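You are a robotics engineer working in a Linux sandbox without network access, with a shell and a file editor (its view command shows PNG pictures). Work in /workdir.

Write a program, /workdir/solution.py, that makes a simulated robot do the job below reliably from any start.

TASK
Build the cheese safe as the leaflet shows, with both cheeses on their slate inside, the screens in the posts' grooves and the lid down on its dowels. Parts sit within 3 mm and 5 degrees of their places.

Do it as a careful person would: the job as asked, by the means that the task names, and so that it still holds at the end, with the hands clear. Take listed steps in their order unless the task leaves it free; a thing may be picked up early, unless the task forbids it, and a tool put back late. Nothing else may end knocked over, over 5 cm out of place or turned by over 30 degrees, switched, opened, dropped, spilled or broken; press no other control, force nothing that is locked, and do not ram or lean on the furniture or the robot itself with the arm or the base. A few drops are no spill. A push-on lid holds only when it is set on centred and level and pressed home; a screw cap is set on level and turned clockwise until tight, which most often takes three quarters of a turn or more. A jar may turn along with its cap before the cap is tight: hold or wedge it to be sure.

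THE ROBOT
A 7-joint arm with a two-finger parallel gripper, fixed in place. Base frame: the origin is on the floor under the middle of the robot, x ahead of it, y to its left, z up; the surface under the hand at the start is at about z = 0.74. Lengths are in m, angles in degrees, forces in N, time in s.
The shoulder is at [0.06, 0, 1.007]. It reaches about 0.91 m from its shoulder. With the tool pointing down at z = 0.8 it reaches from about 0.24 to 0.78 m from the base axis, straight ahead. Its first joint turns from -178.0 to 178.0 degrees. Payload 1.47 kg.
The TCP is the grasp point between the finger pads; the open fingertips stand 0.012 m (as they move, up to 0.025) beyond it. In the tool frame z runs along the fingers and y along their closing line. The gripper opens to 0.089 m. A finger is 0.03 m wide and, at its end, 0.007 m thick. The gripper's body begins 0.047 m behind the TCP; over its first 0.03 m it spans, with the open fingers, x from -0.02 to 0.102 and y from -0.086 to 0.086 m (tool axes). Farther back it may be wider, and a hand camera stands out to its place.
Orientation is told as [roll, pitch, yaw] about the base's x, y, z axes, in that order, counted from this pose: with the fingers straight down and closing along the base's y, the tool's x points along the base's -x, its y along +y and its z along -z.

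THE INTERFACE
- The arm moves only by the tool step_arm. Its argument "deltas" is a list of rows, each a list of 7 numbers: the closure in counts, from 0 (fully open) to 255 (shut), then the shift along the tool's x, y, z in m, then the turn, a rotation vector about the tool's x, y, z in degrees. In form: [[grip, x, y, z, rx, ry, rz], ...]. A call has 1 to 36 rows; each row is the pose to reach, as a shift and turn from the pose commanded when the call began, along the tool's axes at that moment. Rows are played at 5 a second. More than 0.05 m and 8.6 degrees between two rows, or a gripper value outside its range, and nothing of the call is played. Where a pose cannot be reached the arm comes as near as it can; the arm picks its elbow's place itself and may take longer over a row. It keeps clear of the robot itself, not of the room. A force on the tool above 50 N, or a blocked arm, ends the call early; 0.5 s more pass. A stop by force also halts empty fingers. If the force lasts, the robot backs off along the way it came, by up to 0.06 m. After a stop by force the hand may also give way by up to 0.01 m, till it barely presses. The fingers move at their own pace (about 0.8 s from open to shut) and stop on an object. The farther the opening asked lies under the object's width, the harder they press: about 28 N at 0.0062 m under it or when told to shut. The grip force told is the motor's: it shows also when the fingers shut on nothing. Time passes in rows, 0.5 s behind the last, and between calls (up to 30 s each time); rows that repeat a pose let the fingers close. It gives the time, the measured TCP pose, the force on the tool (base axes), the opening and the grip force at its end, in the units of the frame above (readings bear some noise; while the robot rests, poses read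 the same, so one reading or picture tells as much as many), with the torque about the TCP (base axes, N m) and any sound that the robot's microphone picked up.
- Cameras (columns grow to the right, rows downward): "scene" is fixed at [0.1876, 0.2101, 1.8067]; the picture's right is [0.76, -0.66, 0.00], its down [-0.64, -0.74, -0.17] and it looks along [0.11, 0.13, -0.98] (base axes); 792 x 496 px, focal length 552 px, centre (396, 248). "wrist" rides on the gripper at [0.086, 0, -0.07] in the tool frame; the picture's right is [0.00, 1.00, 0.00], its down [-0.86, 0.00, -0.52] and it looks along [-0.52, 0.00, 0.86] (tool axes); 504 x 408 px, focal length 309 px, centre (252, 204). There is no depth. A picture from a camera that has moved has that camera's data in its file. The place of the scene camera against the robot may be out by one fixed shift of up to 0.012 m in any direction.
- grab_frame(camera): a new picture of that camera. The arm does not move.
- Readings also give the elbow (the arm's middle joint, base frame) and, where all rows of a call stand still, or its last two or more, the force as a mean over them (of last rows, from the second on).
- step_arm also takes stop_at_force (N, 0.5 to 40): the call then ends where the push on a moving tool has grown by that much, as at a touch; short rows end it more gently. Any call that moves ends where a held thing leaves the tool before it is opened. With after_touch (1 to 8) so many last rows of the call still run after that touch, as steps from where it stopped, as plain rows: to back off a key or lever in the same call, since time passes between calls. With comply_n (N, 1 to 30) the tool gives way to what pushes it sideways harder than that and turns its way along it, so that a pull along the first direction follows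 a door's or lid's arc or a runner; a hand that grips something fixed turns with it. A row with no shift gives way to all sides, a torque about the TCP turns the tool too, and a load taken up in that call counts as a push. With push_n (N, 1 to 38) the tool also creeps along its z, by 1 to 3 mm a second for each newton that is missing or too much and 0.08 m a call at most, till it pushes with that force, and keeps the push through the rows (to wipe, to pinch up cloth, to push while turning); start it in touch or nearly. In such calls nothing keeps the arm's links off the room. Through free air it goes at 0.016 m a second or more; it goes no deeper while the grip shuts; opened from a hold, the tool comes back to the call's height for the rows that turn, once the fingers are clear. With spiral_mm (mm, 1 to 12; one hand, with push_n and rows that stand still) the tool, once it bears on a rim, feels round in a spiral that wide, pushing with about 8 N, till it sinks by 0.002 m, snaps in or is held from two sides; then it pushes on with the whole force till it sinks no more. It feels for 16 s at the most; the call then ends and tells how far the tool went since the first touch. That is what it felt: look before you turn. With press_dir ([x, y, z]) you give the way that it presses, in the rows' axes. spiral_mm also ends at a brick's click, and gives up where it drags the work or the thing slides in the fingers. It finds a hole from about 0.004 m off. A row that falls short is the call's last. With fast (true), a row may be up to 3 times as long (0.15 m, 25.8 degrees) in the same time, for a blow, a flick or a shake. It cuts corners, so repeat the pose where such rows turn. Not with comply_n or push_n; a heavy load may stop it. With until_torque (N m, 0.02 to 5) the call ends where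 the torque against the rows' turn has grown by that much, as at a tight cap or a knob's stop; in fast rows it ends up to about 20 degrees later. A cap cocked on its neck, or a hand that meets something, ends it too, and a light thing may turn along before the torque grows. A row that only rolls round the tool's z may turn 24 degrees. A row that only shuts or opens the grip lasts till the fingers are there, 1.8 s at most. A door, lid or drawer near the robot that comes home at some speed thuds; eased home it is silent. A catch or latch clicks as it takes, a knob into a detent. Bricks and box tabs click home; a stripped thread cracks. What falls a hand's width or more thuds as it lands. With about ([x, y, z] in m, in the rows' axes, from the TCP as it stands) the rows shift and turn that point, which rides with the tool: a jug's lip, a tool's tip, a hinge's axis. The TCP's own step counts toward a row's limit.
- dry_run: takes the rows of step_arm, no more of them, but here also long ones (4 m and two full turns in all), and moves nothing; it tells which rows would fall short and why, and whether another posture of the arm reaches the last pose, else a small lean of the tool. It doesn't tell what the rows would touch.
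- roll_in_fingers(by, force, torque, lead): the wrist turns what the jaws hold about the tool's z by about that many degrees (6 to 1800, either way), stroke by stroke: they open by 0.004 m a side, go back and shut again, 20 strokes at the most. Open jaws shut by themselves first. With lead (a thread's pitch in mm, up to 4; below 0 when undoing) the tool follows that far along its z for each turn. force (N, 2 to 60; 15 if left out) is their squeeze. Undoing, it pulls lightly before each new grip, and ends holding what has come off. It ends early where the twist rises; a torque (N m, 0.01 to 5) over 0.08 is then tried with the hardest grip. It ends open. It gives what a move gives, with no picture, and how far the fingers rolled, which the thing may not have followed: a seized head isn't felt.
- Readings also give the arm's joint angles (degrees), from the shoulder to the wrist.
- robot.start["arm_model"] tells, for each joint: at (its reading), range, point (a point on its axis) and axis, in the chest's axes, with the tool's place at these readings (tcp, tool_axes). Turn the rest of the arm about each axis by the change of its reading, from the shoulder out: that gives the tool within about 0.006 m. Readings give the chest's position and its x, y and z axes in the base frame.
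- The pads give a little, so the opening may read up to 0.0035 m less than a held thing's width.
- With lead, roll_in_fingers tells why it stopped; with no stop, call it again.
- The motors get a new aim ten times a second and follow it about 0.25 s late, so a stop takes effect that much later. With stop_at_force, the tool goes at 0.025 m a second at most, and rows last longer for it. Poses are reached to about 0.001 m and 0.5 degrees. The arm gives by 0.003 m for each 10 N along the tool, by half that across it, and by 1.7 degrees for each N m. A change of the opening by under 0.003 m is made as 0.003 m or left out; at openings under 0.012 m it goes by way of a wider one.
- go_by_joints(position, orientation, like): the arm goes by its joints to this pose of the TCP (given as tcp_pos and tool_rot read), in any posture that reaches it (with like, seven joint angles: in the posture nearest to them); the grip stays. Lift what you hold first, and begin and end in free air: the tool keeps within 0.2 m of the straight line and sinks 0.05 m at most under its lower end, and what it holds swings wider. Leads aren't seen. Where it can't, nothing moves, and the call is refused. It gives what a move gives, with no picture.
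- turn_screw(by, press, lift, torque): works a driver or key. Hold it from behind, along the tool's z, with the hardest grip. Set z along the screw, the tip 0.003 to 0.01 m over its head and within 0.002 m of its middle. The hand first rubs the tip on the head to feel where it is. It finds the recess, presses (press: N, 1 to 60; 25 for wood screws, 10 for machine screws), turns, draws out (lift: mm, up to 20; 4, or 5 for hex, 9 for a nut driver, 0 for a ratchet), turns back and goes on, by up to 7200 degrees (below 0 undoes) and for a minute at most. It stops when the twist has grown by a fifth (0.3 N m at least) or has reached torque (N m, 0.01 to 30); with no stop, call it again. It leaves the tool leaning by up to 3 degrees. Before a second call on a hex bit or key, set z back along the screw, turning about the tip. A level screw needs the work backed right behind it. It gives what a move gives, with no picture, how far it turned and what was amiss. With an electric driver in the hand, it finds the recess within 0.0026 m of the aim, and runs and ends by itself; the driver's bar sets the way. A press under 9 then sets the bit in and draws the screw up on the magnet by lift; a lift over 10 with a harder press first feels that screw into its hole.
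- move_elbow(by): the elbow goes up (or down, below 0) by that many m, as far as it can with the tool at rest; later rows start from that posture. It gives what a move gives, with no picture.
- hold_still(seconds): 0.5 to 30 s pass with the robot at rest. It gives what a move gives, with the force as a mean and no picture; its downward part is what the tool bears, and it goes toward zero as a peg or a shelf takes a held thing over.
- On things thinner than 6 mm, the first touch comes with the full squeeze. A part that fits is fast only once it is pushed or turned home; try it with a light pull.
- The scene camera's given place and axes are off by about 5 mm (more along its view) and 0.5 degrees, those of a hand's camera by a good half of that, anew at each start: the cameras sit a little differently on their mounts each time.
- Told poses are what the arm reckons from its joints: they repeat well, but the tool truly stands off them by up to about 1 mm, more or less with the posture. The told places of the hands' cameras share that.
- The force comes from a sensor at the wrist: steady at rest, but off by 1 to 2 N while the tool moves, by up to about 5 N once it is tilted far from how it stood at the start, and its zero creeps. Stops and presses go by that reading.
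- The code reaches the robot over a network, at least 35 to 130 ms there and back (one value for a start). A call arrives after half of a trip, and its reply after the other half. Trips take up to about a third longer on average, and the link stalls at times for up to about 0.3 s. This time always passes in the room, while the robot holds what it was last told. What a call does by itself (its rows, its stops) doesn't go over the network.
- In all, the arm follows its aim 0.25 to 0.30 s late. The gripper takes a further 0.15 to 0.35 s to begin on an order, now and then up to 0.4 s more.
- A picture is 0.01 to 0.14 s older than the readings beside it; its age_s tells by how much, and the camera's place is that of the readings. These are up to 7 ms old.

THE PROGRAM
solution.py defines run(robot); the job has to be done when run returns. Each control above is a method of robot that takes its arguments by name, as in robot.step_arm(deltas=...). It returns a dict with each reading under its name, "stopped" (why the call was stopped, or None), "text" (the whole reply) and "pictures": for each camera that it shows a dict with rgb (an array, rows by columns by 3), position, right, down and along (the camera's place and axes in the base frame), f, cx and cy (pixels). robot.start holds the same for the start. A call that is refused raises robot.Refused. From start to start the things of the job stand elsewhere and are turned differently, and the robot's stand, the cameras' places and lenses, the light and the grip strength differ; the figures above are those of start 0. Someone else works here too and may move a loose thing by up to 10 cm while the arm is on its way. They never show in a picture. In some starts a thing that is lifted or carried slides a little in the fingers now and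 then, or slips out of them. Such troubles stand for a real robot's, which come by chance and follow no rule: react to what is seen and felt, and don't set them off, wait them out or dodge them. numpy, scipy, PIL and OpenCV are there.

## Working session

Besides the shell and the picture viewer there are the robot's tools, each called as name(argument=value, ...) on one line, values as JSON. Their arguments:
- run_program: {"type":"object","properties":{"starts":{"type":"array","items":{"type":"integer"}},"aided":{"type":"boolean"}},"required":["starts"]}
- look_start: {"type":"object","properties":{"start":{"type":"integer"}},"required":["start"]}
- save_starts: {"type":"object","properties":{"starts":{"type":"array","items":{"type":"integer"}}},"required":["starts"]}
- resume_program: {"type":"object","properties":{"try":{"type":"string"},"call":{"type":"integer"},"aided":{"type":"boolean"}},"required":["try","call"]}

Start 0 reads:
t: 0.0
tcp_pos: [0.2646, 0.3035, 1.0643]
tool_rot: [-0.1, -0.1, 0.2]
force: [0.0, 0.0, 0.0]
wrist_torque: [0.0, 0.0, 0.0]
opening: 0.0888
gripper_force: 0.1
joint angles: [55.7, -21.9, 0.4, 122.6, 0.0, 79.4, -124.2]
elbow: [0.0251, -0.05, 1.2979]
chest position: [0.0001, -0.0, 1.0071]
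chest axes: [[1.0, -0.0001, 0.0], [0.0001, 1.0, 0.0], [0.0, 0.0, 1.0]]
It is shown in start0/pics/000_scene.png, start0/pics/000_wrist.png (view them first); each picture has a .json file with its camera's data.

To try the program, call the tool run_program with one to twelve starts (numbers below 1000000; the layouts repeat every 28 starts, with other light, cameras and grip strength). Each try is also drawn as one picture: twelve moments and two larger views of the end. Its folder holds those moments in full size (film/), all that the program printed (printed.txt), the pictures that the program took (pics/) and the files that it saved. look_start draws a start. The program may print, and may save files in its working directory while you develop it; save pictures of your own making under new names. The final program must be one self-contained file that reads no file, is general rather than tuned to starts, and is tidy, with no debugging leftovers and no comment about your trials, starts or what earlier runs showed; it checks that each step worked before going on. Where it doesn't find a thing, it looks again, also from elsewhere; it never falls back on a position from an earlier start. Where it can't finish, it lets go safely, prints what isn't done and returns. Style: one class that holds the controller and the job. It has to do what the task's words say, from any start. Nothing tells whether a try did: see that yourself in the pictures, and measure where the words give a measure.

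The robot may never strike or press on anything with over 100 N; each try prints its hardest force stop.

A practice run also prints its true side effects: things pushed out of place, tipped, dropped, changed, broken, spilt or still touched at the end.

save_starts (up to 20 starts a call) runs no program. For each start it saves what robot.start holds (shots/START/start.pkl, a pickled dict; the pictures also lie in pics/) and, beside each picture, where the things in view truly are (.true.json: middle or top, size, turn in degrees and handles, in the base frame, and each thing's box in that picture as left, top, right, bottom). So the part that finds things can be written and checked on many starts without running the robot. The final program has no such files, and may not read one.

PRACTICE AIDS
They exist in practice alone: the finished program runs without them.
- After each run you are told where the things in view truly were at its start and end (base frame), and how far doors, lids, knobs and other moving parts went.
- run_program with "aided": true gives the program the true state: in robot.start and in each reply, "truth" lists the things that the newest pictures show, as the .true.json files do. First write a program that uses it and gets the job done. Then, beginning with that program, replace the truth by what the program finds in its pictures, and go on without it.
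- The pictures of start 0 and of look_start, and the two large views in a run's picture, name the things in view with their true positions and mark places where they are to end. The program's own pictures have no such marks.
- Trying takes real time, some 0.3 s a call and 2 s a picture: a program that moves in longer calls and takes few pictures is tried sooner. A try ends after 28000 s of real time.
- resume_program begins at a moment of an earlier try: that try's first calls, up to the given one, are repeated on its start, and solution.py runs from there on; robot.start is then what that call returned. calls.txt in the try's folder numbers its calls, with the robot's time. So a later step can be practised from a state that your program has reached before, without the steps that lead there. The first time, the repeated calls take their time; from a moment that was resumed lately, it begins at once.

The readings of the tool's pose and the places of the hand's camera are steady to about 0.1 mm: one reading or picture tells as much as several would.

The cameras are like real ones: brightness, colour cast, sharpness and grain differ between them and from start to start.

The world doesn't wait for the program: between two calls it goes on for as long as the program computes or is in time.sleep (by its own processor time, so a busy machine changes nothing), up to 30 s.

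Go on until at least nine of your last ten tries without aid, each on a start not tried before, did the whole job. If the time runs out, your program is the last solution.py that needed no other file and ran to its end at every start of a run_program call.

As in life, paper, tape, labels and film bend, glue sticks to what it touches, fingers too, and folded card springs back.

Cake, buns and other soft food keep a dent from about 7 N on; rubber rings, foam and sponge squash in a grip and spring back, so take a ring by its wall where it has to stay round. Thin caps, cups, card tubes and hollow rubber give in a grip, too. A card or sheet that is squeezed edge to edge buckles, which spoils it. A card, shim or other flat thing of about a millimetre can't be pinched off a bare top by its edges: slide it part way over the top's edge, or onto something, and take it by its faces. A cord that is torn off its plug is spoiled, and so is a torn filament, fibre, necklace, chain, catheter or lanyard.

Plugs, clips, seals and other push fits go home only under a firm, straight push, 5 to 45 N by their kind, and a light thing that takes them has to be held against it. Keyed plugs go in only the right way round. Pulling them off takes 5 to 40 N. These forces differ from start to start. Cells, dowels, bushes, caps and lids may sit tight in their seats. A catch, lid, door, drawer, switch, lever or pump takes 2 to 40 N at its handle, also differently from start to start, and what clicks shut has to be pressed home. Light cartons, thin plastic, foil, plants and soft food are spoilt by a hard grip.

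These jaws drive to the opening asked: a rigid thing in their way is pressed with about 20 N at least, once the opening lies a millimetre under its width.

```bash
cd /workdir; ls -laR . | head -50; cat start0/pics/*.json; nproc; python3 -c "import cv2, scipy, numpy; print(cv2.__version__, scipy.__version__, numpy.__version__)"; pip list 2>/dev/null
```

```text
.:
total 16
drwxr-xr-x  4 agent agent 4096 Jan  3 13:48 .
drwxr-xr-x 22 root  root  4096 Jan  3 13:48 ..
drwxr-xr-x  2 agent agent 4096 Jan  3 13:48 pics
drwxr-xr-x  3 agent agent 4096 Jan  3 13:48 start0

./pics:
total 8
drwxr-xr-x 2 agent agent 4096 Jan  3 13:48 .
drwxr-xr-x 4 agent agent 4096 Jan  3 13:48 ..

./start0:
total 12
drwxr-xr-x 3 agent agent 4096 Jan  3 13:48 .
drwxr-xr-x 4 agent agent 4096 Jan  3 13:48 ..
drwxr-xr-x 2 agent agent 4096 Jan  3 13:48 pics

./start0/pics:
total 852
drwxr-xr-x 2 agent agent   4096 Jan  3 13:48 .
drwxr-xr-x 3 agent agent   4096 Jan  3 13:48 ..
-rw-r--r-- 1 agent agent    195 Jan  1  1970 000_scene.json
-rw-r--r-- 1 agent agent 536080 Jan  1  1970 000_scene.png
-rw-r--r-- 1 agent agent    194 Jan  1  1970 000_wrist.json
-rw-r--r-- 1 agent agent 316914 Jan  1  1970 000_wrist.png
{"position": [0.1876, 0.2101, 1.8067], "right": [0.7556, -0.655, 0.0], "down": [-0.6449, -0.744, -0.1747], "along": [0.1144, 0.132, -0.9846], "f": 552.5, "cx": 396.0, "cy": 248.0, "age_s": 0.073}{"position": [0.1778, 0.3026, 1.1341], "right": [-0.0058, 1.0, -0.0006], "down": [0.855, 0.0053, 0.5186], "along": [0.5186, 0.0025, -0.855], "f": 309.1, "cx": 252.0, "cy": 204.0, "age_s": 0.023}2
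4.12.0 1.16.1 2.3.5
```

View /workdir/start0/pics/000_scene.png

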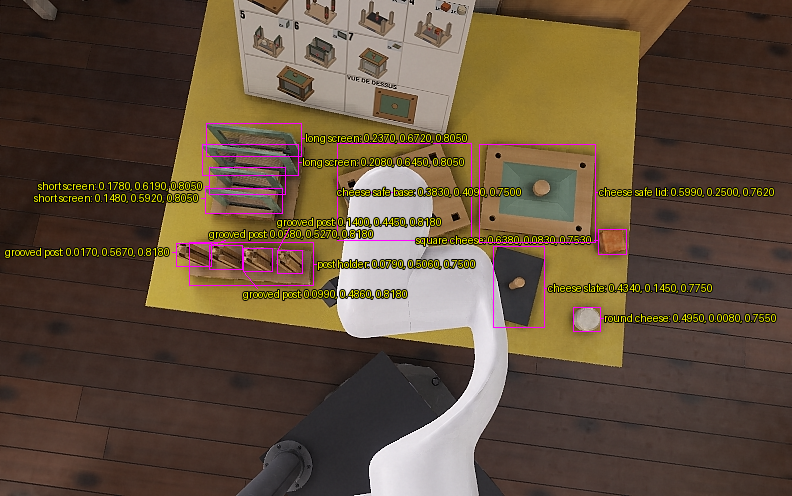

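View /workdir/start0/pics/000_wrist.png

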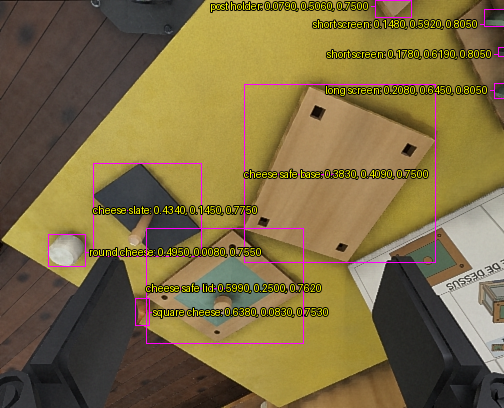

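save_starts(starts=[0,1,2,3,4,5,6,7,8,9,10,11,12,13,14,15,16,17,18,19])

```text
shots/0: start.pkl, pics/000_scene.true.json, pics/000_wrist.true.json
shots/1: start.pkl, pics/000_scene.true.json, pics/000_wrist.true.json
shots/2: start.pkl, pics/000_scene.true.json, pics/000_wrist.true.json
shots/3: start.pkl, pics/000_scene.true.json, pics/000_wrist.true.json
shots/4: start.pkl, pics/000_scene.true.json, pics/000_wrist.true.json
shots/5: start.pkl, pics/000_scene.true.json, pics/000_wrist.true.json
shots/6: start.pkl, pics/000_scene.true.json, pics/000_wrist.true.json
shots/7: start.pkl, pics/000_scene.true.json, pics/000_wrist.true.json
shots/8: start.pkl, pics/000_scene.true.json, pics/000_wrist.true.json
shots/9: start.pkl, pics/000_scene.true.json, pics/000_wrist.true.json
shots/10: start.pkl, pics/000_scene.true.json, pics/000_wrist.true.json
shots/11: start.pkl, pics/000_scene.true.json, pics/000_wrist.true.json
shots/12: start.pkl, pics/000_scene.true.json, pics/000_wrist.true.json
shots/13: start.pkl, pics/000_scene.true.json, pics/000_wrist.true.json
shots/14: start.pkl, pics/000_scene.true.json, pics/000_wrist.true.json
shots/15: start.pkl, pics/000_scene.true.json, pics/000_wrist.true.json
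shots/16: start.pkl, pics/000_scene.true.json, pics/000_wrist.true.json
shots/17: start.pkl, pics/000_scene.true.json, pics/000_wrist.true.json
shots/18: start.pkl, pics/000_scene.true.json, pics/000_wrist.true.json
shots/19: start.pkl, pics/000_scene.true.json, pics/000_wrist.true.json
```

look_start(start=1)

```text
t: 0.0
tcp_pos: [-0.0847, 0.5127, 1.0887]
tool_rot: [0.0, 0.0, 0.1]
force: [0.0, 0.0, 0.0]
wrist_torque: [0.0, 0.0, 0.0]
opening: 0.0889
gripper_force: 0.1
joint angles: [105.5, 11.4, 0.4, 82.9, -0.1, 85.7, -74.3]
elbow: [0.031, 0.1051, 1.2839]
chest position: [-0.0, -0.0002, 1.0071]
chest axes: [[1.0, -0.0001, 0.0], [0.0001, 1.0, 0.0], [0.0, 0.0, 1.0]]
pictures: runs/002_start1/pics/000_scene.png, runs/002_start1/pics/000_wrist.png
```

```bash
cd /workdir; cat shots/0/pics/000_scene.true.json; echo; cat shots/0/pics/000_wrist.true.json; python3 -c "
import pickle
d=pickle.load(open('shots/0/start.pkl','rb'))
for k,v in d.items():
    if k!='pictures': print(k, v)
print({k:{a:(b if a!='rgb' else b.shape) for a,b in v.items()} for k,v in d['pictures'].items()})
"
```

```text
{"time_s": 0.0, "things": [{"name": "cheese safe base", "centre": [0.383, 0.409, 0.75], "size": [0.216, 0.176, 0.02], "yaw": 159.0, "tilt": 0, "foot_top_z": [0.74, 0.76], "box": [337, 143, 471, 240]}, {"name": "grooved post", "centre": [0.017, 0.567, 0.818], "size": [0.024, 0.024, 0.14], "yaw": -45.0, "tilt": 0, "foot_top_z": [0.748, 0.887], "box": [176, 243, 211, 266]}, {"name": "grooved post", "centre": [0.058, 0.527, 0.818], "size": [0.024, 0.024, 0.14], "yaw": -45.0, "tilt": 0, "foot_top_z": [0.748, 0.887], "box": [209, 245, 242, 269]}, {"name": "grooved post", "centre": [0.099, 0.486, 0.818], "size": [0.024, 0.024, 0.14], "yaw": -45.0, "tilt": 0, "foot_top_z": [0.748, 0.887], "box":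 [243, 248, 272, 271]}, {"name": "grooved post", "centre": [0.14, 0.445, 0.818], "size": [0.024, 0.024, 0.14], "yaw": -45.0, "tilt": 0, "foot_top_z": [0.748, 0.887], "box": [277, 250, 302, 273]}, {"name": "short screen", "centre": [0.148, 0.592, 0.805], "size": [0.116, 0.006, 0.114], "yaw": -48.0, "tilt": 0, "foot_top_z": [0.748, 0.862], "box": [205, 188, 282, 213]}, {"name": "short screen", "centre": [0.178, 0.619, 0.805], "size": [0.116, 0.006, 0.114], "yaw": -48.0, "tilt": 0, "foot_top_z": [0.748, 0.862], "box": [209, 167, 285, 194]}, {"name": "long screen", "centre": [0.208, 0.645, 0.805], "size": [0.156, 0.006, 0.114], "yaw": -48.0, "tilt": 0, "foot_top_z": [0.748, 0.862], "box": [202, 144, 298, 175]}, {"name": "long screen", "centre": [0.237, 0.672, 0.805], "size": [0.156, 0.006, 0.114], "yaw": -48.0, "tilt": 0, "foot_top_z": [0.748, 0.862], "box": [206, 123, 301, 156]}, {"name": "cheese slate", "centre": [0.434, 0.145, 0.775], "size": [0.136, 0.094, 0.071], "yaw": 33.0, "tilt": 0, "foot_top_z": [0.74, 0.811], "box": [493, 246, 544, 327]}, {"name": "round cheese", "centre": [0.495, 0.008, 0.755], "size": [0.044, 0.044, 0.031], "yaw": 113.0, "tilt": 0, "foot_top_z": [0.74, 0.771], "box": [573, 307, 600, 331]}, {"name": "square cheese", "centre": [0.638, 0.083, 0.753], "size": [0.042, 0.042, 0.026], "yaw": 57.0, "tilt": 0, "foot_top_z": [0.74, 0.766], "box": [598, 229, 626, 254]}, {"name": "cheese safe lid", "centre": [0.599, 0.25, 0.762], "size": [0.216, 0.176, 0.044], "yaw": -48.0, "tilt": 0, "foot_top_z": [0.74, 0.784], "box": [479, 144, 595, 242]}, {"name": "post holder", "centre": [0.079, 0.506, 0.75], "size": [0.23, 0.064, 0.02], "yaw": -45.0, "tilt": 0, "foot_top_z": [0.74, 0.76], "box": [189, 242, 313, 285]}]}
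{"time_s": 0.0, "things": [{"name": "cheese safe base", "centre": [0.383, 0.409, 0.75], "size": [0.216, 0.176, 0.02], "yaw": 159.0, "tilt": 0, "foot_top_z": [0.74, 0.76], "box": [244, 84, 435, 262]}, {"name": "grooved post", "centre": [0.017, 0.567, 0.818], "size": [0.024, 0.024, 0.14], "yaw": -45.0, "tilt": 0, "foot_top_z": [0.748, 0.887]}, {"name": "grooved post", "centre": [0.058, 0.527, 0.818], "size": [0.024, 0.024, 0.14], "yaw": -45.0, "tilt": 0, "foot_top_z": [0.748, 0.887]}, {"name": "grooved post", "centre": [0.099, 0.486, 0.818], "size": [0.024, 0.024, 0.14], "yaw": -45.0, "tilt": 0, "foot_top_z": [0.748, 0.887]}, {"name": "grooved post", "centre": [0.14, 0.445, 0.818], "size": [0.024, 0.024, 0.14], "yaw": -45.0, "tilt": 0, "foot_top_z": [0.748, 0.887]}, {"name": "short screen", "centre": [0.148, 0.592, 0.805], "size": [0.116, 0.006, 0.114], "yaw": -48.0, "tilt": 0, "foot_top_z": [0.748, 0.862], "box": [484, 9, 504, 26]}, {"name": "short screen", "centre": [0.178, 0.619, 0.805], "size": [0.116, 0.006, 0.114], "yaw": -48.0, "tilt": 0, "foot_top_z": [0.748, 0.862], "box": [498, 47, 504, 56]}, {"name": "long screen", "centre": [0.208, 0.645, 0.805], "size": [0.156, 0.006, 0.114], "yaw": -48.0, "tilt": 0, "foot_top_z": [0.748, 0.862], "box": [494, 83, 504, 98]}, {"name": "long screen", "centre": [0.237, 0.672, 0.805], "size": [0.156, 0.006, 0.114], "yaw": -48.0, "tilt": 0, "foot_top_z": [0.748, 0.862]}, {"name": "cheese slate", "centre": [0.434, 0.145, 0.775], "size": [0.136, 0.094, 0.071], "yaw": 33.0, "tilt": 0, "foot_top_z": [0.74, 0.811], "box": [93, 163, 201, 256]}, {"name": "round cheese", "centre": [0.495, 0.008, 0.755], "size": [0.044, 0.044, 0.031], "yaw": 113.0, "tilt": 0, "foot_top_z": [0.74, 0.771], "box": [48, 234, 85, 266]}, {"name": "square cheese",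 "centre": [0.638, 0.083, 0.753], "size": [0.042, 0.042, 0.026], "yaw": 57.0, "tilt": 0, "foot_top_z": [0.74, 0.766], "box": [135, 298, 149, 325]}, {"name": "cheese safe lid", "centre": [0.599, 0.25, 0.762], "size": [0.216, 0.176, 0.044], "yaw": -48.0, "tilt": 0, "foot_top_z": [0.74, 0.784], "box": [146, 228, 303, 343]}, {"name": "post holder", "centre": [0.079, 0.506, 0.75], "size": [0.23, 0.064, 0.02], "yaw": -45.0, "tilt": 0, "foot_top_z": [0.74, 0.76], "box": [375, 0, 411, 17]}]}stopped None
text t: 0.0
tcp_pos: [0.2646, 0.3035, 1.0643]
tool_rot: [-0.1, -0.1, 0.2]
force: [0.0, 0.0, 0.0]
wrist_torque: [0.0, 0.0, 0.0]
opening: 0.0888
gripper_force: 0.1
joint angles: [55.7, -21.9, 0.4, 122.6, 0.0, 79.4, -124.2]
elbow: [0.0251, -0.05, 1.2979]
chest position: [0.0001, -0.0, 1.0071]
chest axes: [[1.0, -0.0001, 0.0], [0.0001, 1.0, 0.0], [0.0, 0.0, 1.0]]
t 0.0
tcp_pos [0.2646, 0.3035, 1.0643]
tool_rot [-0.1, -0.1, 0.2]
force [0.0, 0.0, 0.0]
wrist_torque [0.0, 0.0, 0.0]
opening 0.0888
gripper_force 0.1
joint angles [55.7, -21.9, 0.4, 122.6, 0.0, 79.4, -124.2]
elbow [0.0251, -0.05, 1.2979]
chest position [0.0001, -0.0, 1.0071]
chest axes [[1.0, -0.0001, 0.0], [0.0001, 1.0, 0.0], [0.0, 0.0, 1.0]]
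arm_model {'at': [55.66, -21.93, 0.37, 122.6, -0.02, 79.35, -124.22], 'range': [[-175.0, 175.0], [-116.0, 118.0], [-175.0, 175.0], [-3.0, 181.0], [-175.0, 175.0], [-95.0, 178.0], [-175.0, 175.0]], 'point': [[0.06, 0.0, 0.0], [0.06, 0.0, 0.0], [-0.0017, -0.0904, 0.2718], [0.0255, -0.05, 0.2914], [0.2217, 0.241, 0.3042], [0.2217, 0.241, 0.3042], [0.2644, 0.3038, 0.2071]], 'axis': [[0.0, 0.0, 1.0], [-0.8257, 0.5642, 0.0], [-0.2107, -0.3084, 0.9276], [-0.829, 0.5593, -0.0024], [0.55, 0.8144, -0.1851], [-0.829, 0.5592, -0.0027], [0.002, -0.0018, -1.0]], 'slides': [False, False, False, False, False, False, False], 'tcp': [0.2647, 0.3035, 0.0573], 'tool_axes': [[-1.0, -0.0038, -0.002], [-0.0038, 1.0, -0.0018], [0.002, -0.0018, -1.0]]}
{'scene': {'position': array([0.1876, 0.2101, 1.8067]), 'right': array([ 0.7556, -0.655 ,  0.    ]), 'down': array([-0.6449, -0.744 , -0.1747]), 'along': array([ 0.1144,  0.132 , -0.9846]), 'f': 552.5, 'cx': 396.0, 'cy': 248.0, 'age_s': 0.073, 'rgb': (496, 792, 3)}, 'wrist': {'position': array([0.1778, 0.3026, 1.1341]), 'right': array([-5.8e-03,  1.0e+00, -6.0e-04]), 'down': array([0.855 , 0.0053, 0.5186]), 'along': array([ 0.5186,  0.0025, -0.855 ]), 'f': 309.1, 'cx': 252.0, 'cy': 204.0, 'age_s': 0.023, 'rgb': (408, 504, 3)}}
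```

View /workdir/runs/002_start1/pics/000_scene.png

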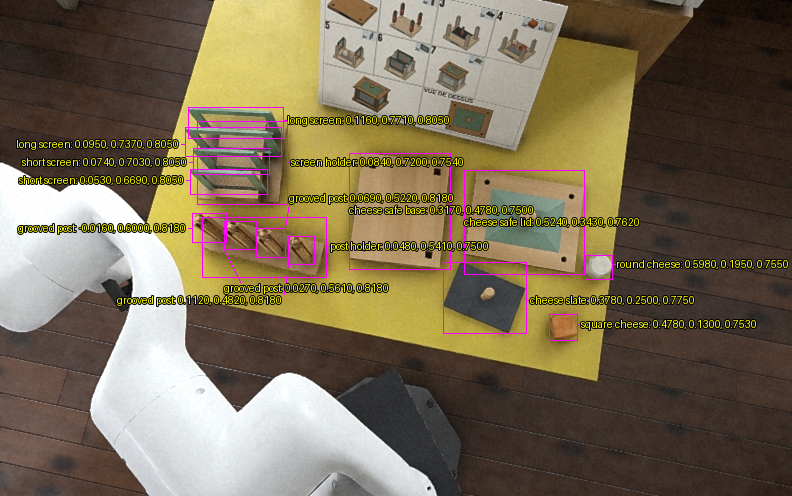

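save_starts(starts=[20,21,22,23,24,25,26,27,28,29,30,31,32,33,34,35,36,37,38,39])

```text
shots/20: start.pkl, pics/000_scene.true.json, pics/000_wrist.true.json
shots/21: start.pkl, pics/000_scene.true.json, pics/000_wrist.true.json
shots/22: start.pkl, pics/000_scene.true.json, pics/000_wrist.true.json
shots/23: start.pkl, pics/000_scene.true.json, pics/000_wrist.true.json
shots/24: start.pkl, pics/000_scene.true.json, pics/000_wrist.true.json
shots/25: start.pkl, pics/000_scene.true.json, pics/000_wrist.true.json
shots/26: start.pkl, pics/000_scene.true.json, pics/000_wrist.true.json
shots/27: start.pkl, pics/000_scene.true.json, pics/000_wrist.true.json
shots/28: start.pkl, pics/000_scene.true.json, pics/000_wrist.true.json
shots/29: start.pkl, pics/000_scene.true.json, pics/000_wrist.true.json
shots/30: start.pkl, pics/000_scene.true.json, pics/000_wrist.true.json
shots/31: start.pkl, pics/000_scene.true.json, pics/000_wrist.true.json
shots/32: start.pkl, pics/000_scene.true.json, pics/000_wrist.true.json
shots/33: start.pkl, pics/000_scene.true.json, pics/000_wrist.true.json
shots/34: start.pkl, pics/000_scene.true.json, pics/000_wrist.true.json
shots/35: start.pkl, pics/000_scene.true.json, pics/000_wrist.true.json
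shots/36: start.pkl, pics/000_scene.true.json, pics/000_wrist.true.json
shots/37: start.pkl, pics/000_scene.true.json, pics/000_wrist.true.json
shots/38: start.pkl, pics/000_scene.true.json, pics/000_wrist.true.json
shots/39: start.pkl, pics/000_scene.true.json, pics/000_wrist.true.json
```

```bash
cd /workdir; mkdir -p v; cat > tile.py <<'E'
import pickle, numpy as np, cv2, json
for k,rng in enumerate([range(0,9),range(9,18),range(18,28)]):
    ims=[]
    for s in rng:
        d=pickle.load(open(f'shots/{s}/start.pkl','rb'))
        im=d['pictures']['scene']['rgb'][:,:,::-1].copy()
        cv2.putText(im,str(s),(10,40),0,1.2,(0,255,0),2)
        ims.append(cv2.resize(im,(634,397),interpolation=cv2.INTER_AREA))
    while len(ims)%3: ims.append(ims[0]*0)
    cv2.imwrite(f'v/tile{k}.jpg',np.vstack([np.hstack(ims[i:i+3]) for i in range(0,len(ims),3)]))
for s in range(40):
    d=pickle.load(open(f'shots/{s}/start.pkl','rb'))
    t=json.load(open(f'shots/{s}/pics/000_scene.true.json'))['things']
    print(s,d['tcp_pos'],d['chest position'],np.round(d['pictures']['scene']['position'],2),d['pictures']['scene']['f'],d['pictures']['wrist']['f'])
    seen=set()
    o=''
    for x in t:
        if x['name'] in seen: continue
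        seen.add(x['name'])
        o+=' %s %.2f %.2f %d;'%(x['name'].replace('cheese ','').replace('safe ','')[:8],x['centre'][0],x['centre'][1],x['yaw'])
    if s<28: print('   ',o)
import collections
c=collections.Counter()
for s in range(40):
    for x in json.load(open(f'shots/{s}/pics/000_scene.true.json'))['things']:
        c[(x['name'],tuple(x['size']),tuple(x['foot_top_z']))]+=1
for k in sorted(c): print(k,c[k])
E
python3 tile.py
```

```text
0 [0.2646, 0.3035, 1.0643] [0.0001, -0.0, 1.0071] [0.19 0.21 1.81] 552.5 309.1
     base 0.38 0.41 159; grooved  0.02 0.57 -45; short sc 0.15 0.59 -48; long scr 0.21 0.65 -48; slate 0.43 0.14 33; round ch 0.49 0.01 113; square c 0.64 0.08 57; lid 0.60 0.25 -48; post hol 0.08 0.51 -45;
1 [-0.0847, 0.5127, 1.0887] [-0.0, -0.0002, 1.0071] [0.17 0.21 1.81] 558.2 309.1
     base 0.32 0.48 -125; grooved  -0.02 0.60 -43; short sc 0.05 0.67 -32; long scr 0.10 0.74 -32; slate 0.38 0.25 -52; round ch 0.60 0.20 156; square c 0.48 0.13 72; lid 0.52 0.34 -39; post hol 0.05 0.54 -43; screen h 0.08 0.72 -32;
2 [0.4117, 0.3401, 1.0527] [-0.0001, 0.0001, 1.007] [0.21 0.18 1.78] 539.7 309.1
     base 0.45 0.34 -139; grooved  0.16 0.56 -58; short sc 0.34 0.54 -33; long scr 0.38 0.61 -33; slate 0.60 0.17 -45; round ch 0.57 0.02 -171; square c 0.43 0.12 -83; lid 0.82 0.24 -150; post hol 0.21 0.48 -58; screen h 0.37 0.59 -33; leaflet 0.71 0.59 -57;
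3 [-0.0305, 0.471, 1.0368] [-0.0, -0.0002, 1.0068] [0.33 0.   1.75] 456.2 309.1
     base 0.36 0.44 -108; grooved  -0.00 0.61 -57; short sc 0.20 0.62 -44; long scr 0.26 0.68 -44; slate 0.41 0.13 -58; round ch 0.18 0.30 130; square c 0.48 0.01 -21; lid 0.59 0.19 -48; post hol 0.05 0.54 -57; screen h 0.24 0.66 -44;
4 [0.0979, 0.3744, 0.9977] [0.0002, 0.0001, 1.0071] [0.18 0.33 1.8 ] 471.2 309.1
     base 0.41 0.40 145; grooved  0.09 0.62 -40; short sc 0.26 0.62 -60; long scr 0.33 0.66 -60; slate 0.42 0.13 -63; round ch 0.32 0.23 0; square c 0.52 -0.04 -148; lid 0.61 0.21 -51; post hol 0.16 0.56 -40; screen h 0.31 0.65 -60;
5 [0.071, 0.4856, 1.0773] [0.0001, 0.0, 1.0071] [0.34 0.16 1.82] 446.1 309.1
     base 0.49 0.44 -89; grooved  0.10 0.56 -33; short sc 0.27 0.62 -22; long scr 0.30 0.70 -22; slate 0.55 0.12 -111; round ch 0.42 0.25 22; square c 0.67 0.06 47; lid 0.72 0.23 -40; post hol 0.17 0.51 -33; screen h 0.29 0.68 -22;
6 [0.4625, 0.0201, 0.993] [-0.0001, -0.0001, 1.0069] [0.22 0.14 1.79] 628.9 309.1
     base 0.46 0.31 -155; grooved  0.12 0.54 -46; short sc 0.25 0.54 -49; long scr 0.31 0.59 -49; slate 0.47 0.07 -55; round ch 0.55 -0.11 106; square c 0.59 -0.04 137; lid 0.70 0.13 -72;
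7 [0.4334, 0.0934, 1.0499] [-0.0, -0.0001, 1.0069] [0.13 0.34 1.81] 450.0 309.1
     base 0.37 0.48 5; grooved  -0.01 0.61 -46; short sc 0.11 0.68 -51; long scr 0.17 0.73 -51; slate 0.43 0.22 -43; round ch 0.41 0.11 138; square c 0.50 0.06 -42; lid 0.63 0.27 -136;
8 [0.3993, 0.2341, 1.0466] [-0.0002, -0.0, 1.0071] [ 0.16 -0.11  2.12] 666.5 309.1
     base 0.48 0.17 -93; grooved  0.30 0.53 -86; short sc 0.43 0.49 -93; long scr 0.52 0.49 -93; slate 0.39 -0.05 -165; round ch 0.45 -0.17 28; square c 0.44 -0.25 -101; lid 0.61 -0.13 9; post hol 0.31 0.45 -86; screen h 0.49 0.49 -93; leaflet 0.79 0.29 -83;
9 [0.4531, 0.0918, 1.0461] [0.0004, -0.0, 1.0071] [0.1  0.39 1.79] 428.4 309.1
     base 0.34 0.39 -60; grooved  0.03 0.62 -42; short sc 0.22 0.63 -43; long scr 0.27 0.69 -43; slate 0.42 0.14 98; round ch 0.45 -0.01 -127; square c 0.53 0.01 -65; lid 0.58 0.22 -54;
10 [0.4172, 0.3324, 1.0533] [0.0, -0.0002, 1.0071] [0.07 0.48 1.74] 516.4 309.1
     base 0.39 0.32 128; grooved  0.08 0.59 -45; short sc 0.31 0.56 -40; long scr 0.36 0.63 -40; slate 0.42 0.10 -59; round ch 0.36 0.02 131; square c 0.46 -0.06 -107; lid 0.64 0.10 -136; leaflet 0.69 0.52 -55; screen h 0.35 0.61 -40;
11 [0.4212, 0.3285, 1.0188] [-0.0, -0.0002, 1.007] [0.25 0.14 1.8 ] 502.8 309.1
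     base 0.35 0.34 -123; grooved  0.06 0.53 -50; short sc 0.18 0.53 -39; long scr 0.23 0.59 -39; slate 0.45 0.11 -43; round ch 0.57 0.05 64; square c 0.73 0.13 78; lid 0.62 0.27 -36; leaflet 0.63 0.57 -37; screen h 0.22 0.57 -39; post hol 0.12 0.46 -50;
12 [0.0497, 0.3531, 1.0265] [0.0002, 0.0, 1.0069] [0.27 0.16 1.81] 431.2 309.1
     base 0.38 0.40 25; grooved  0.01 0.62 -35; short sc 0.15 0.63 -52; long scr 0.22 0.68 -52; slate 0.46 0.11 -59; round ch 0.50 -0.02 128; square c 0.63 0.06 -50; lid 0.58 0.22 -46; post hol 0.08 0.57 -35; screen h 0.20 0.67 -52;
13 [0.1561, 0.4204, 1.0286] [-0.0001, 0.0001, 1.0069] [ 0.47 -0.05  1.73] 447.1 309.1
     base 0.45 0.39 75; grooved  0.11 0.57 -53; short sc 0.24 0.57 -55; long scr 0.31 0.61 -55; slate 0.43 0.09 130; round ch 0.29 0.20 -165; square c 0.59 -0.02 -69; lid 0.65 0.19 -31; post hol 0.16 0.50 -53; screen h 0.29 0.60 -55;
14 [0.4579, 0.0671, 1.0723] [-0.0001, -0.0002, 1.0071] [0.04 0.2  1.77] 486.6 309.1
     base 0.37 0.49 33; grooved  -0.08 0.59 -40; short sc 0.13 0.65 -51; long scr 0.19 0.70 -51; slate 0.41 0.15 -35; round ch 0.55 0.08 26; square c 0.51 0.21 174; lid 0.61 0.31 -44;
15 [0.0901, 0.3974, 1.0839] [0.0003, -0.0001, 1.007] [0.38 0.02 1.77] 487.5 309.1
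     base 0.38 0.32 -121; grooved  0.05 0.54 -31; short sc 0.27 0.55 -33; long scr 0.31 0.62 -33; slate 0.53 0.12 -72; round ch 0.49 -0.01 159; square c 0.61 0.03 65; lid 0.76 0.21 57; post hol 0.13 0.49 -31; screen h 0.30 0.60 -33;
16 [0.4378, 0.3052, 0.9991] [-0.0002, 0.0003, 1.0071] [ 0.42 -1.08  1.93] 681.4 309.1
     base 0.42 0.26 15; grooved  0.25 0.57 -92; short sc 0.38 0.50 -72; long scr 0.46 0.53 -72; slate 0.51 0.04 6; round ch 0.42 -0.12 70; square c 0.55 -0.12 147; lid 0.76 0.05 10; screen h 0.44 0.52 -72; leaflet 0.72 0.40 -67; post hol 0.24 0.48 -92;
17 [0.0288, 0.5126, 1.0818] [-0.0, -0.0001, 1.007] [0.42 0.13 1.75] 460.8 309.1
     base 0.24 0.43 151; grooved  -0.02 0.65 -38; short sc 0.18 0.63 -30; long scr 0.22 0.70 -30; slate 0.45 0.29 -23; round ch 0.58 0.33 -58; square c 0.60 0.17 -58; lid 0.48 0.55 157; post hol 0.05 0.59 -38; screen h 0.21 0.68 -30;
18 [0.074, 0.3876, 1.0289] [0.0003, 0.0001, 1.007] [0.12 0.28 1.78] 481.5 309.1
     base 0.35 0.38 -129; grooved  0.08 0.63 -78; short sc 0.24 0.62 -56; long scr 0.31 0.67 -56; slate 0.39 0.10 -79; round ch 0.39 -0.04 121; square c 0.48 -0.01 -40; lid 0.65 0.21 -54; post hol 0.10 0.55 -78; screen h 0.29 0.65 -56;
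19 [0.1921, 0.3693, 1.0348] [-0.0, 0.0001, 1.0071] [0.14 0.25 1.77] 485.5 309.1
     base 0.38 0.39 53; grooved  -0.01 0.48 -18; short sc 0.19 0.53 -48; long scr 0.25 0.58 -48; slate 0.45 0.17 -33; round ch 0.60 0.13 -126; square c 0.56 0.04 -134; lid 0.63 0.29 -47; post hol 0.07 0.46 -18; screen h 0.23 0.57 -48;
20 [-0.0186, 0.4197, 1.0806] [-0.0, -0.0001, 1.0071] [0.23 0.25 1.81] 422.5 309.1
     base 0.34 0.51 39; grooved  -0.00 0.53 -48; short sc 0.18 0.65 -45; long scr 0.24 0.70 -45; slate 0.43 0.12 139; round ch 0.40 0.34 136; square c 0.25 0.28 55; lid 0.54 0.26 -45; post hol 0.06 0.46 -48;
21 [0.1972, 0.3805, 1.0651] [-0.0002, 0.0, 1.0072] [0.27 0.29 1.8 ] 507.6 309.1
     base 0.45 0.36 15; grooved  0.17 0.63 -51; short sc 0.36 0.55 -36; long scr 0.41 0.62 -36; slate 0.54 0.15 -29; round ch 0.59 0.02 -20; square c 0.53 -0.05 91; lid 0.77 0.20 -44; post hol 0.22 0.56 -51; screen h 0.40 0.60 -36;
22 [0.4629, 0.0048, 1.0283] [-0.0001, 0.0001, 1.0072] [0.48 0.02 1.79] 450.1 309.1
     base 0.44 0.40 -101; grooved  0.06 0.54 -49; short sc 0.20 0.58 -42; long scr 0.25 0.64 -42; slate 0.48 0.10 -64; round ch 0.62 0.04 -97; square c 0.73 0.09 -71; lid 0.66 0.23 45;
23 [0.1473, 0.4023, 0.9914] [0.0, 0.0, 1.0068] [0.18 0.24 1.82] 498.1 309.1
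     base 0.26 0.48 47; grooved  -0.12 0.58 -20; short sc 0.10 0.62 -19; long scr 0.13 0.69 -19; slate 0.42 0.20 145; round ch 0.58 0.17 -172; square c 0.66 0.28 -40; lid 0.48 0.40 -123; post hol -0.04 0.55 -20; screen h 0.12 0.67 -19;
24 [0.0794, 0.412, 1.0232] [0.0002, 0.0001, 1.007] [0.35 0.09 1.81] 447.7 309.1
     base 0.35 0.41 17; grooved  0.00 0.58 -47; short sc 0.20 0.66 -57; long scr 0.27 0.70 -57; slate 0.41 0.22 39; round ch 0.48 -0.04 -171; square c 0.46 0.12 -55; lid 0.65 0.24 -143; post hol 0.06 0.51 -47; screen h 0.25 0.69 -57;
25 [0.4262, 0.3217, 1.0187] [0.0002, 0.0, 1.007] [0.33 0.2  1.81] 460.6 309.1
     base 0.41 0.45 -92; grooved  0.05 0.66 -38; short sc 0.24 0.64 -33; long scr 0.29 0.71 -33; slate 0.45 0.16 -59; round ch 0.55 0.33 50; square c 0.55 0.06 -91; lid 0.67 0.22 117; leaflet 0.63 0.67 -46;
26 [0.0128, 0.4865, 1.0563] [-0.0001, 0.0001, 1.007] [0.26 0.04 1.76] 559.7 309.1
     base 0.42 0.49 130; grooved  -0.01 0.57 -52; short sc 0.10 0.62 -39; long scr 0.15 0.69 -39; slate 0.31 0.29 -172; round ch 0.52 0.11 118; square c 0.45 0.07 -144; lid 0.64 0.30 -150; post hol 0.04 0.50 -52; screen h 0.14 0.67 -39;
27 [0.296, 0.2772, 1.0411] [-0.0001, -0.0001, 1.007] [0.22 0.19 1.83] 538.1 309.1
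     base 0.44 0.27 35; grooved  0.15 0.50 -61; short sc 0.32 0.54 -38; long scr 0.37 0.61 -38; slate 0.48 0.04 -58; round ch 0.37 0.10 34; square c 0.53 -0.09 -175; lid 0.70 0.07 22; post hol 0.20 0.42 -61; screen h 0.36 0.59 -38;
28 [0.1273, 0.4548, 1.0155] [0.0001, -0.0001, 1.007] [-0.01  0.23  2.13] 681.4 309.1
29 [0.2467, 0.418, 0.9901] [-0.0, 0.0, 1.007] [ 0.28 -0.06  2.1 ] 681.4 309.1
30 [0.1703, 0.3265, 1.0428] [-0.0001, -0.0001, 1.007] [ 0.4  -0.    1.76] 516.0 309.1
31 [0.1692, 0.4618, 1.0333] [0.0002, -0.0001, 1.0071] [-0.16  0.4   2.08] 681.4 309.1
32 [0.3846, 0.1729, 1.0456] [0.0001, 0.0, 1.0071] [0.21 0.24 1.8 ] 490.7 309.1
33 [0.4882, 0.0577, 1.016] [-0.0, -0.0001, 1.0071] [0.16 0.35 1.81] 470.2 309.1
34 [0.4628, 0.0059, 1.0224] [-0.0, -0.0, 1.007] [0.03 0.08 2.1 ] 681.4 309.1
35 [0.4045, 0.1246, 1.0517] [0.0001, -0.0001, 1.007] [-0.    0.17  1.74] 681.4 309.1
36 [0.4263, 0.2033, 1.053] [-0.0001, -0.0, 1.0071] [ 0.03 -0.    2.1 ] 681.4 309.1
37 [0.416, 0.2029, 1.0434] [0.0001, 0.0001, 1.007] [-0.12  0.56  2.07] 681.4 309.1
38 [0.2577, 0.2698, 0.99] [-0.0002, 0.0, 1.0071] [0.29 0.18 1.8 ] 454.3 309.1
39 [0.0374, 0.5181, 1.0014] [-0.0, 0.0, 1.0069] [0.25 0.15 1.8 ] 504.7 309.1
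('cheese safe base', (0.216, 0.176, 0.02), (0.74, 0.76)) 40
('cheese safe leaflet', (0.42, 0.193, 0.265), (0.74, 1.005)) 9
('cheese safe lid', (0.216, 0.176, 0.044), (0.74, 0.784)) 40
('cheese slate', (0.136, 0.094, 0.071), (0.74, 0.811)) 40
('grooved post', (0.024, 0.024, 0.14), (0.748, 0.887)) 160
('long screen', (0.156, 0.006, 0.114), (0.748, 0.862)) 80
('post holder', (0.23, 0.064, 0.02), (0.74, 0.76)) 28
('round cheese', (0.044, 0.044, 0.031), (0.74, 0.771)) 40
('screen holder', (0.164, 0.16, 0.028), (0.74, 0.768)) 27
('short screen', (0.116, 0.006, 0.114), (0.748, 0.862)) 80
('square cheese', (0.042, 0.042, 0.026), (0.74, 0.766)) 40
```

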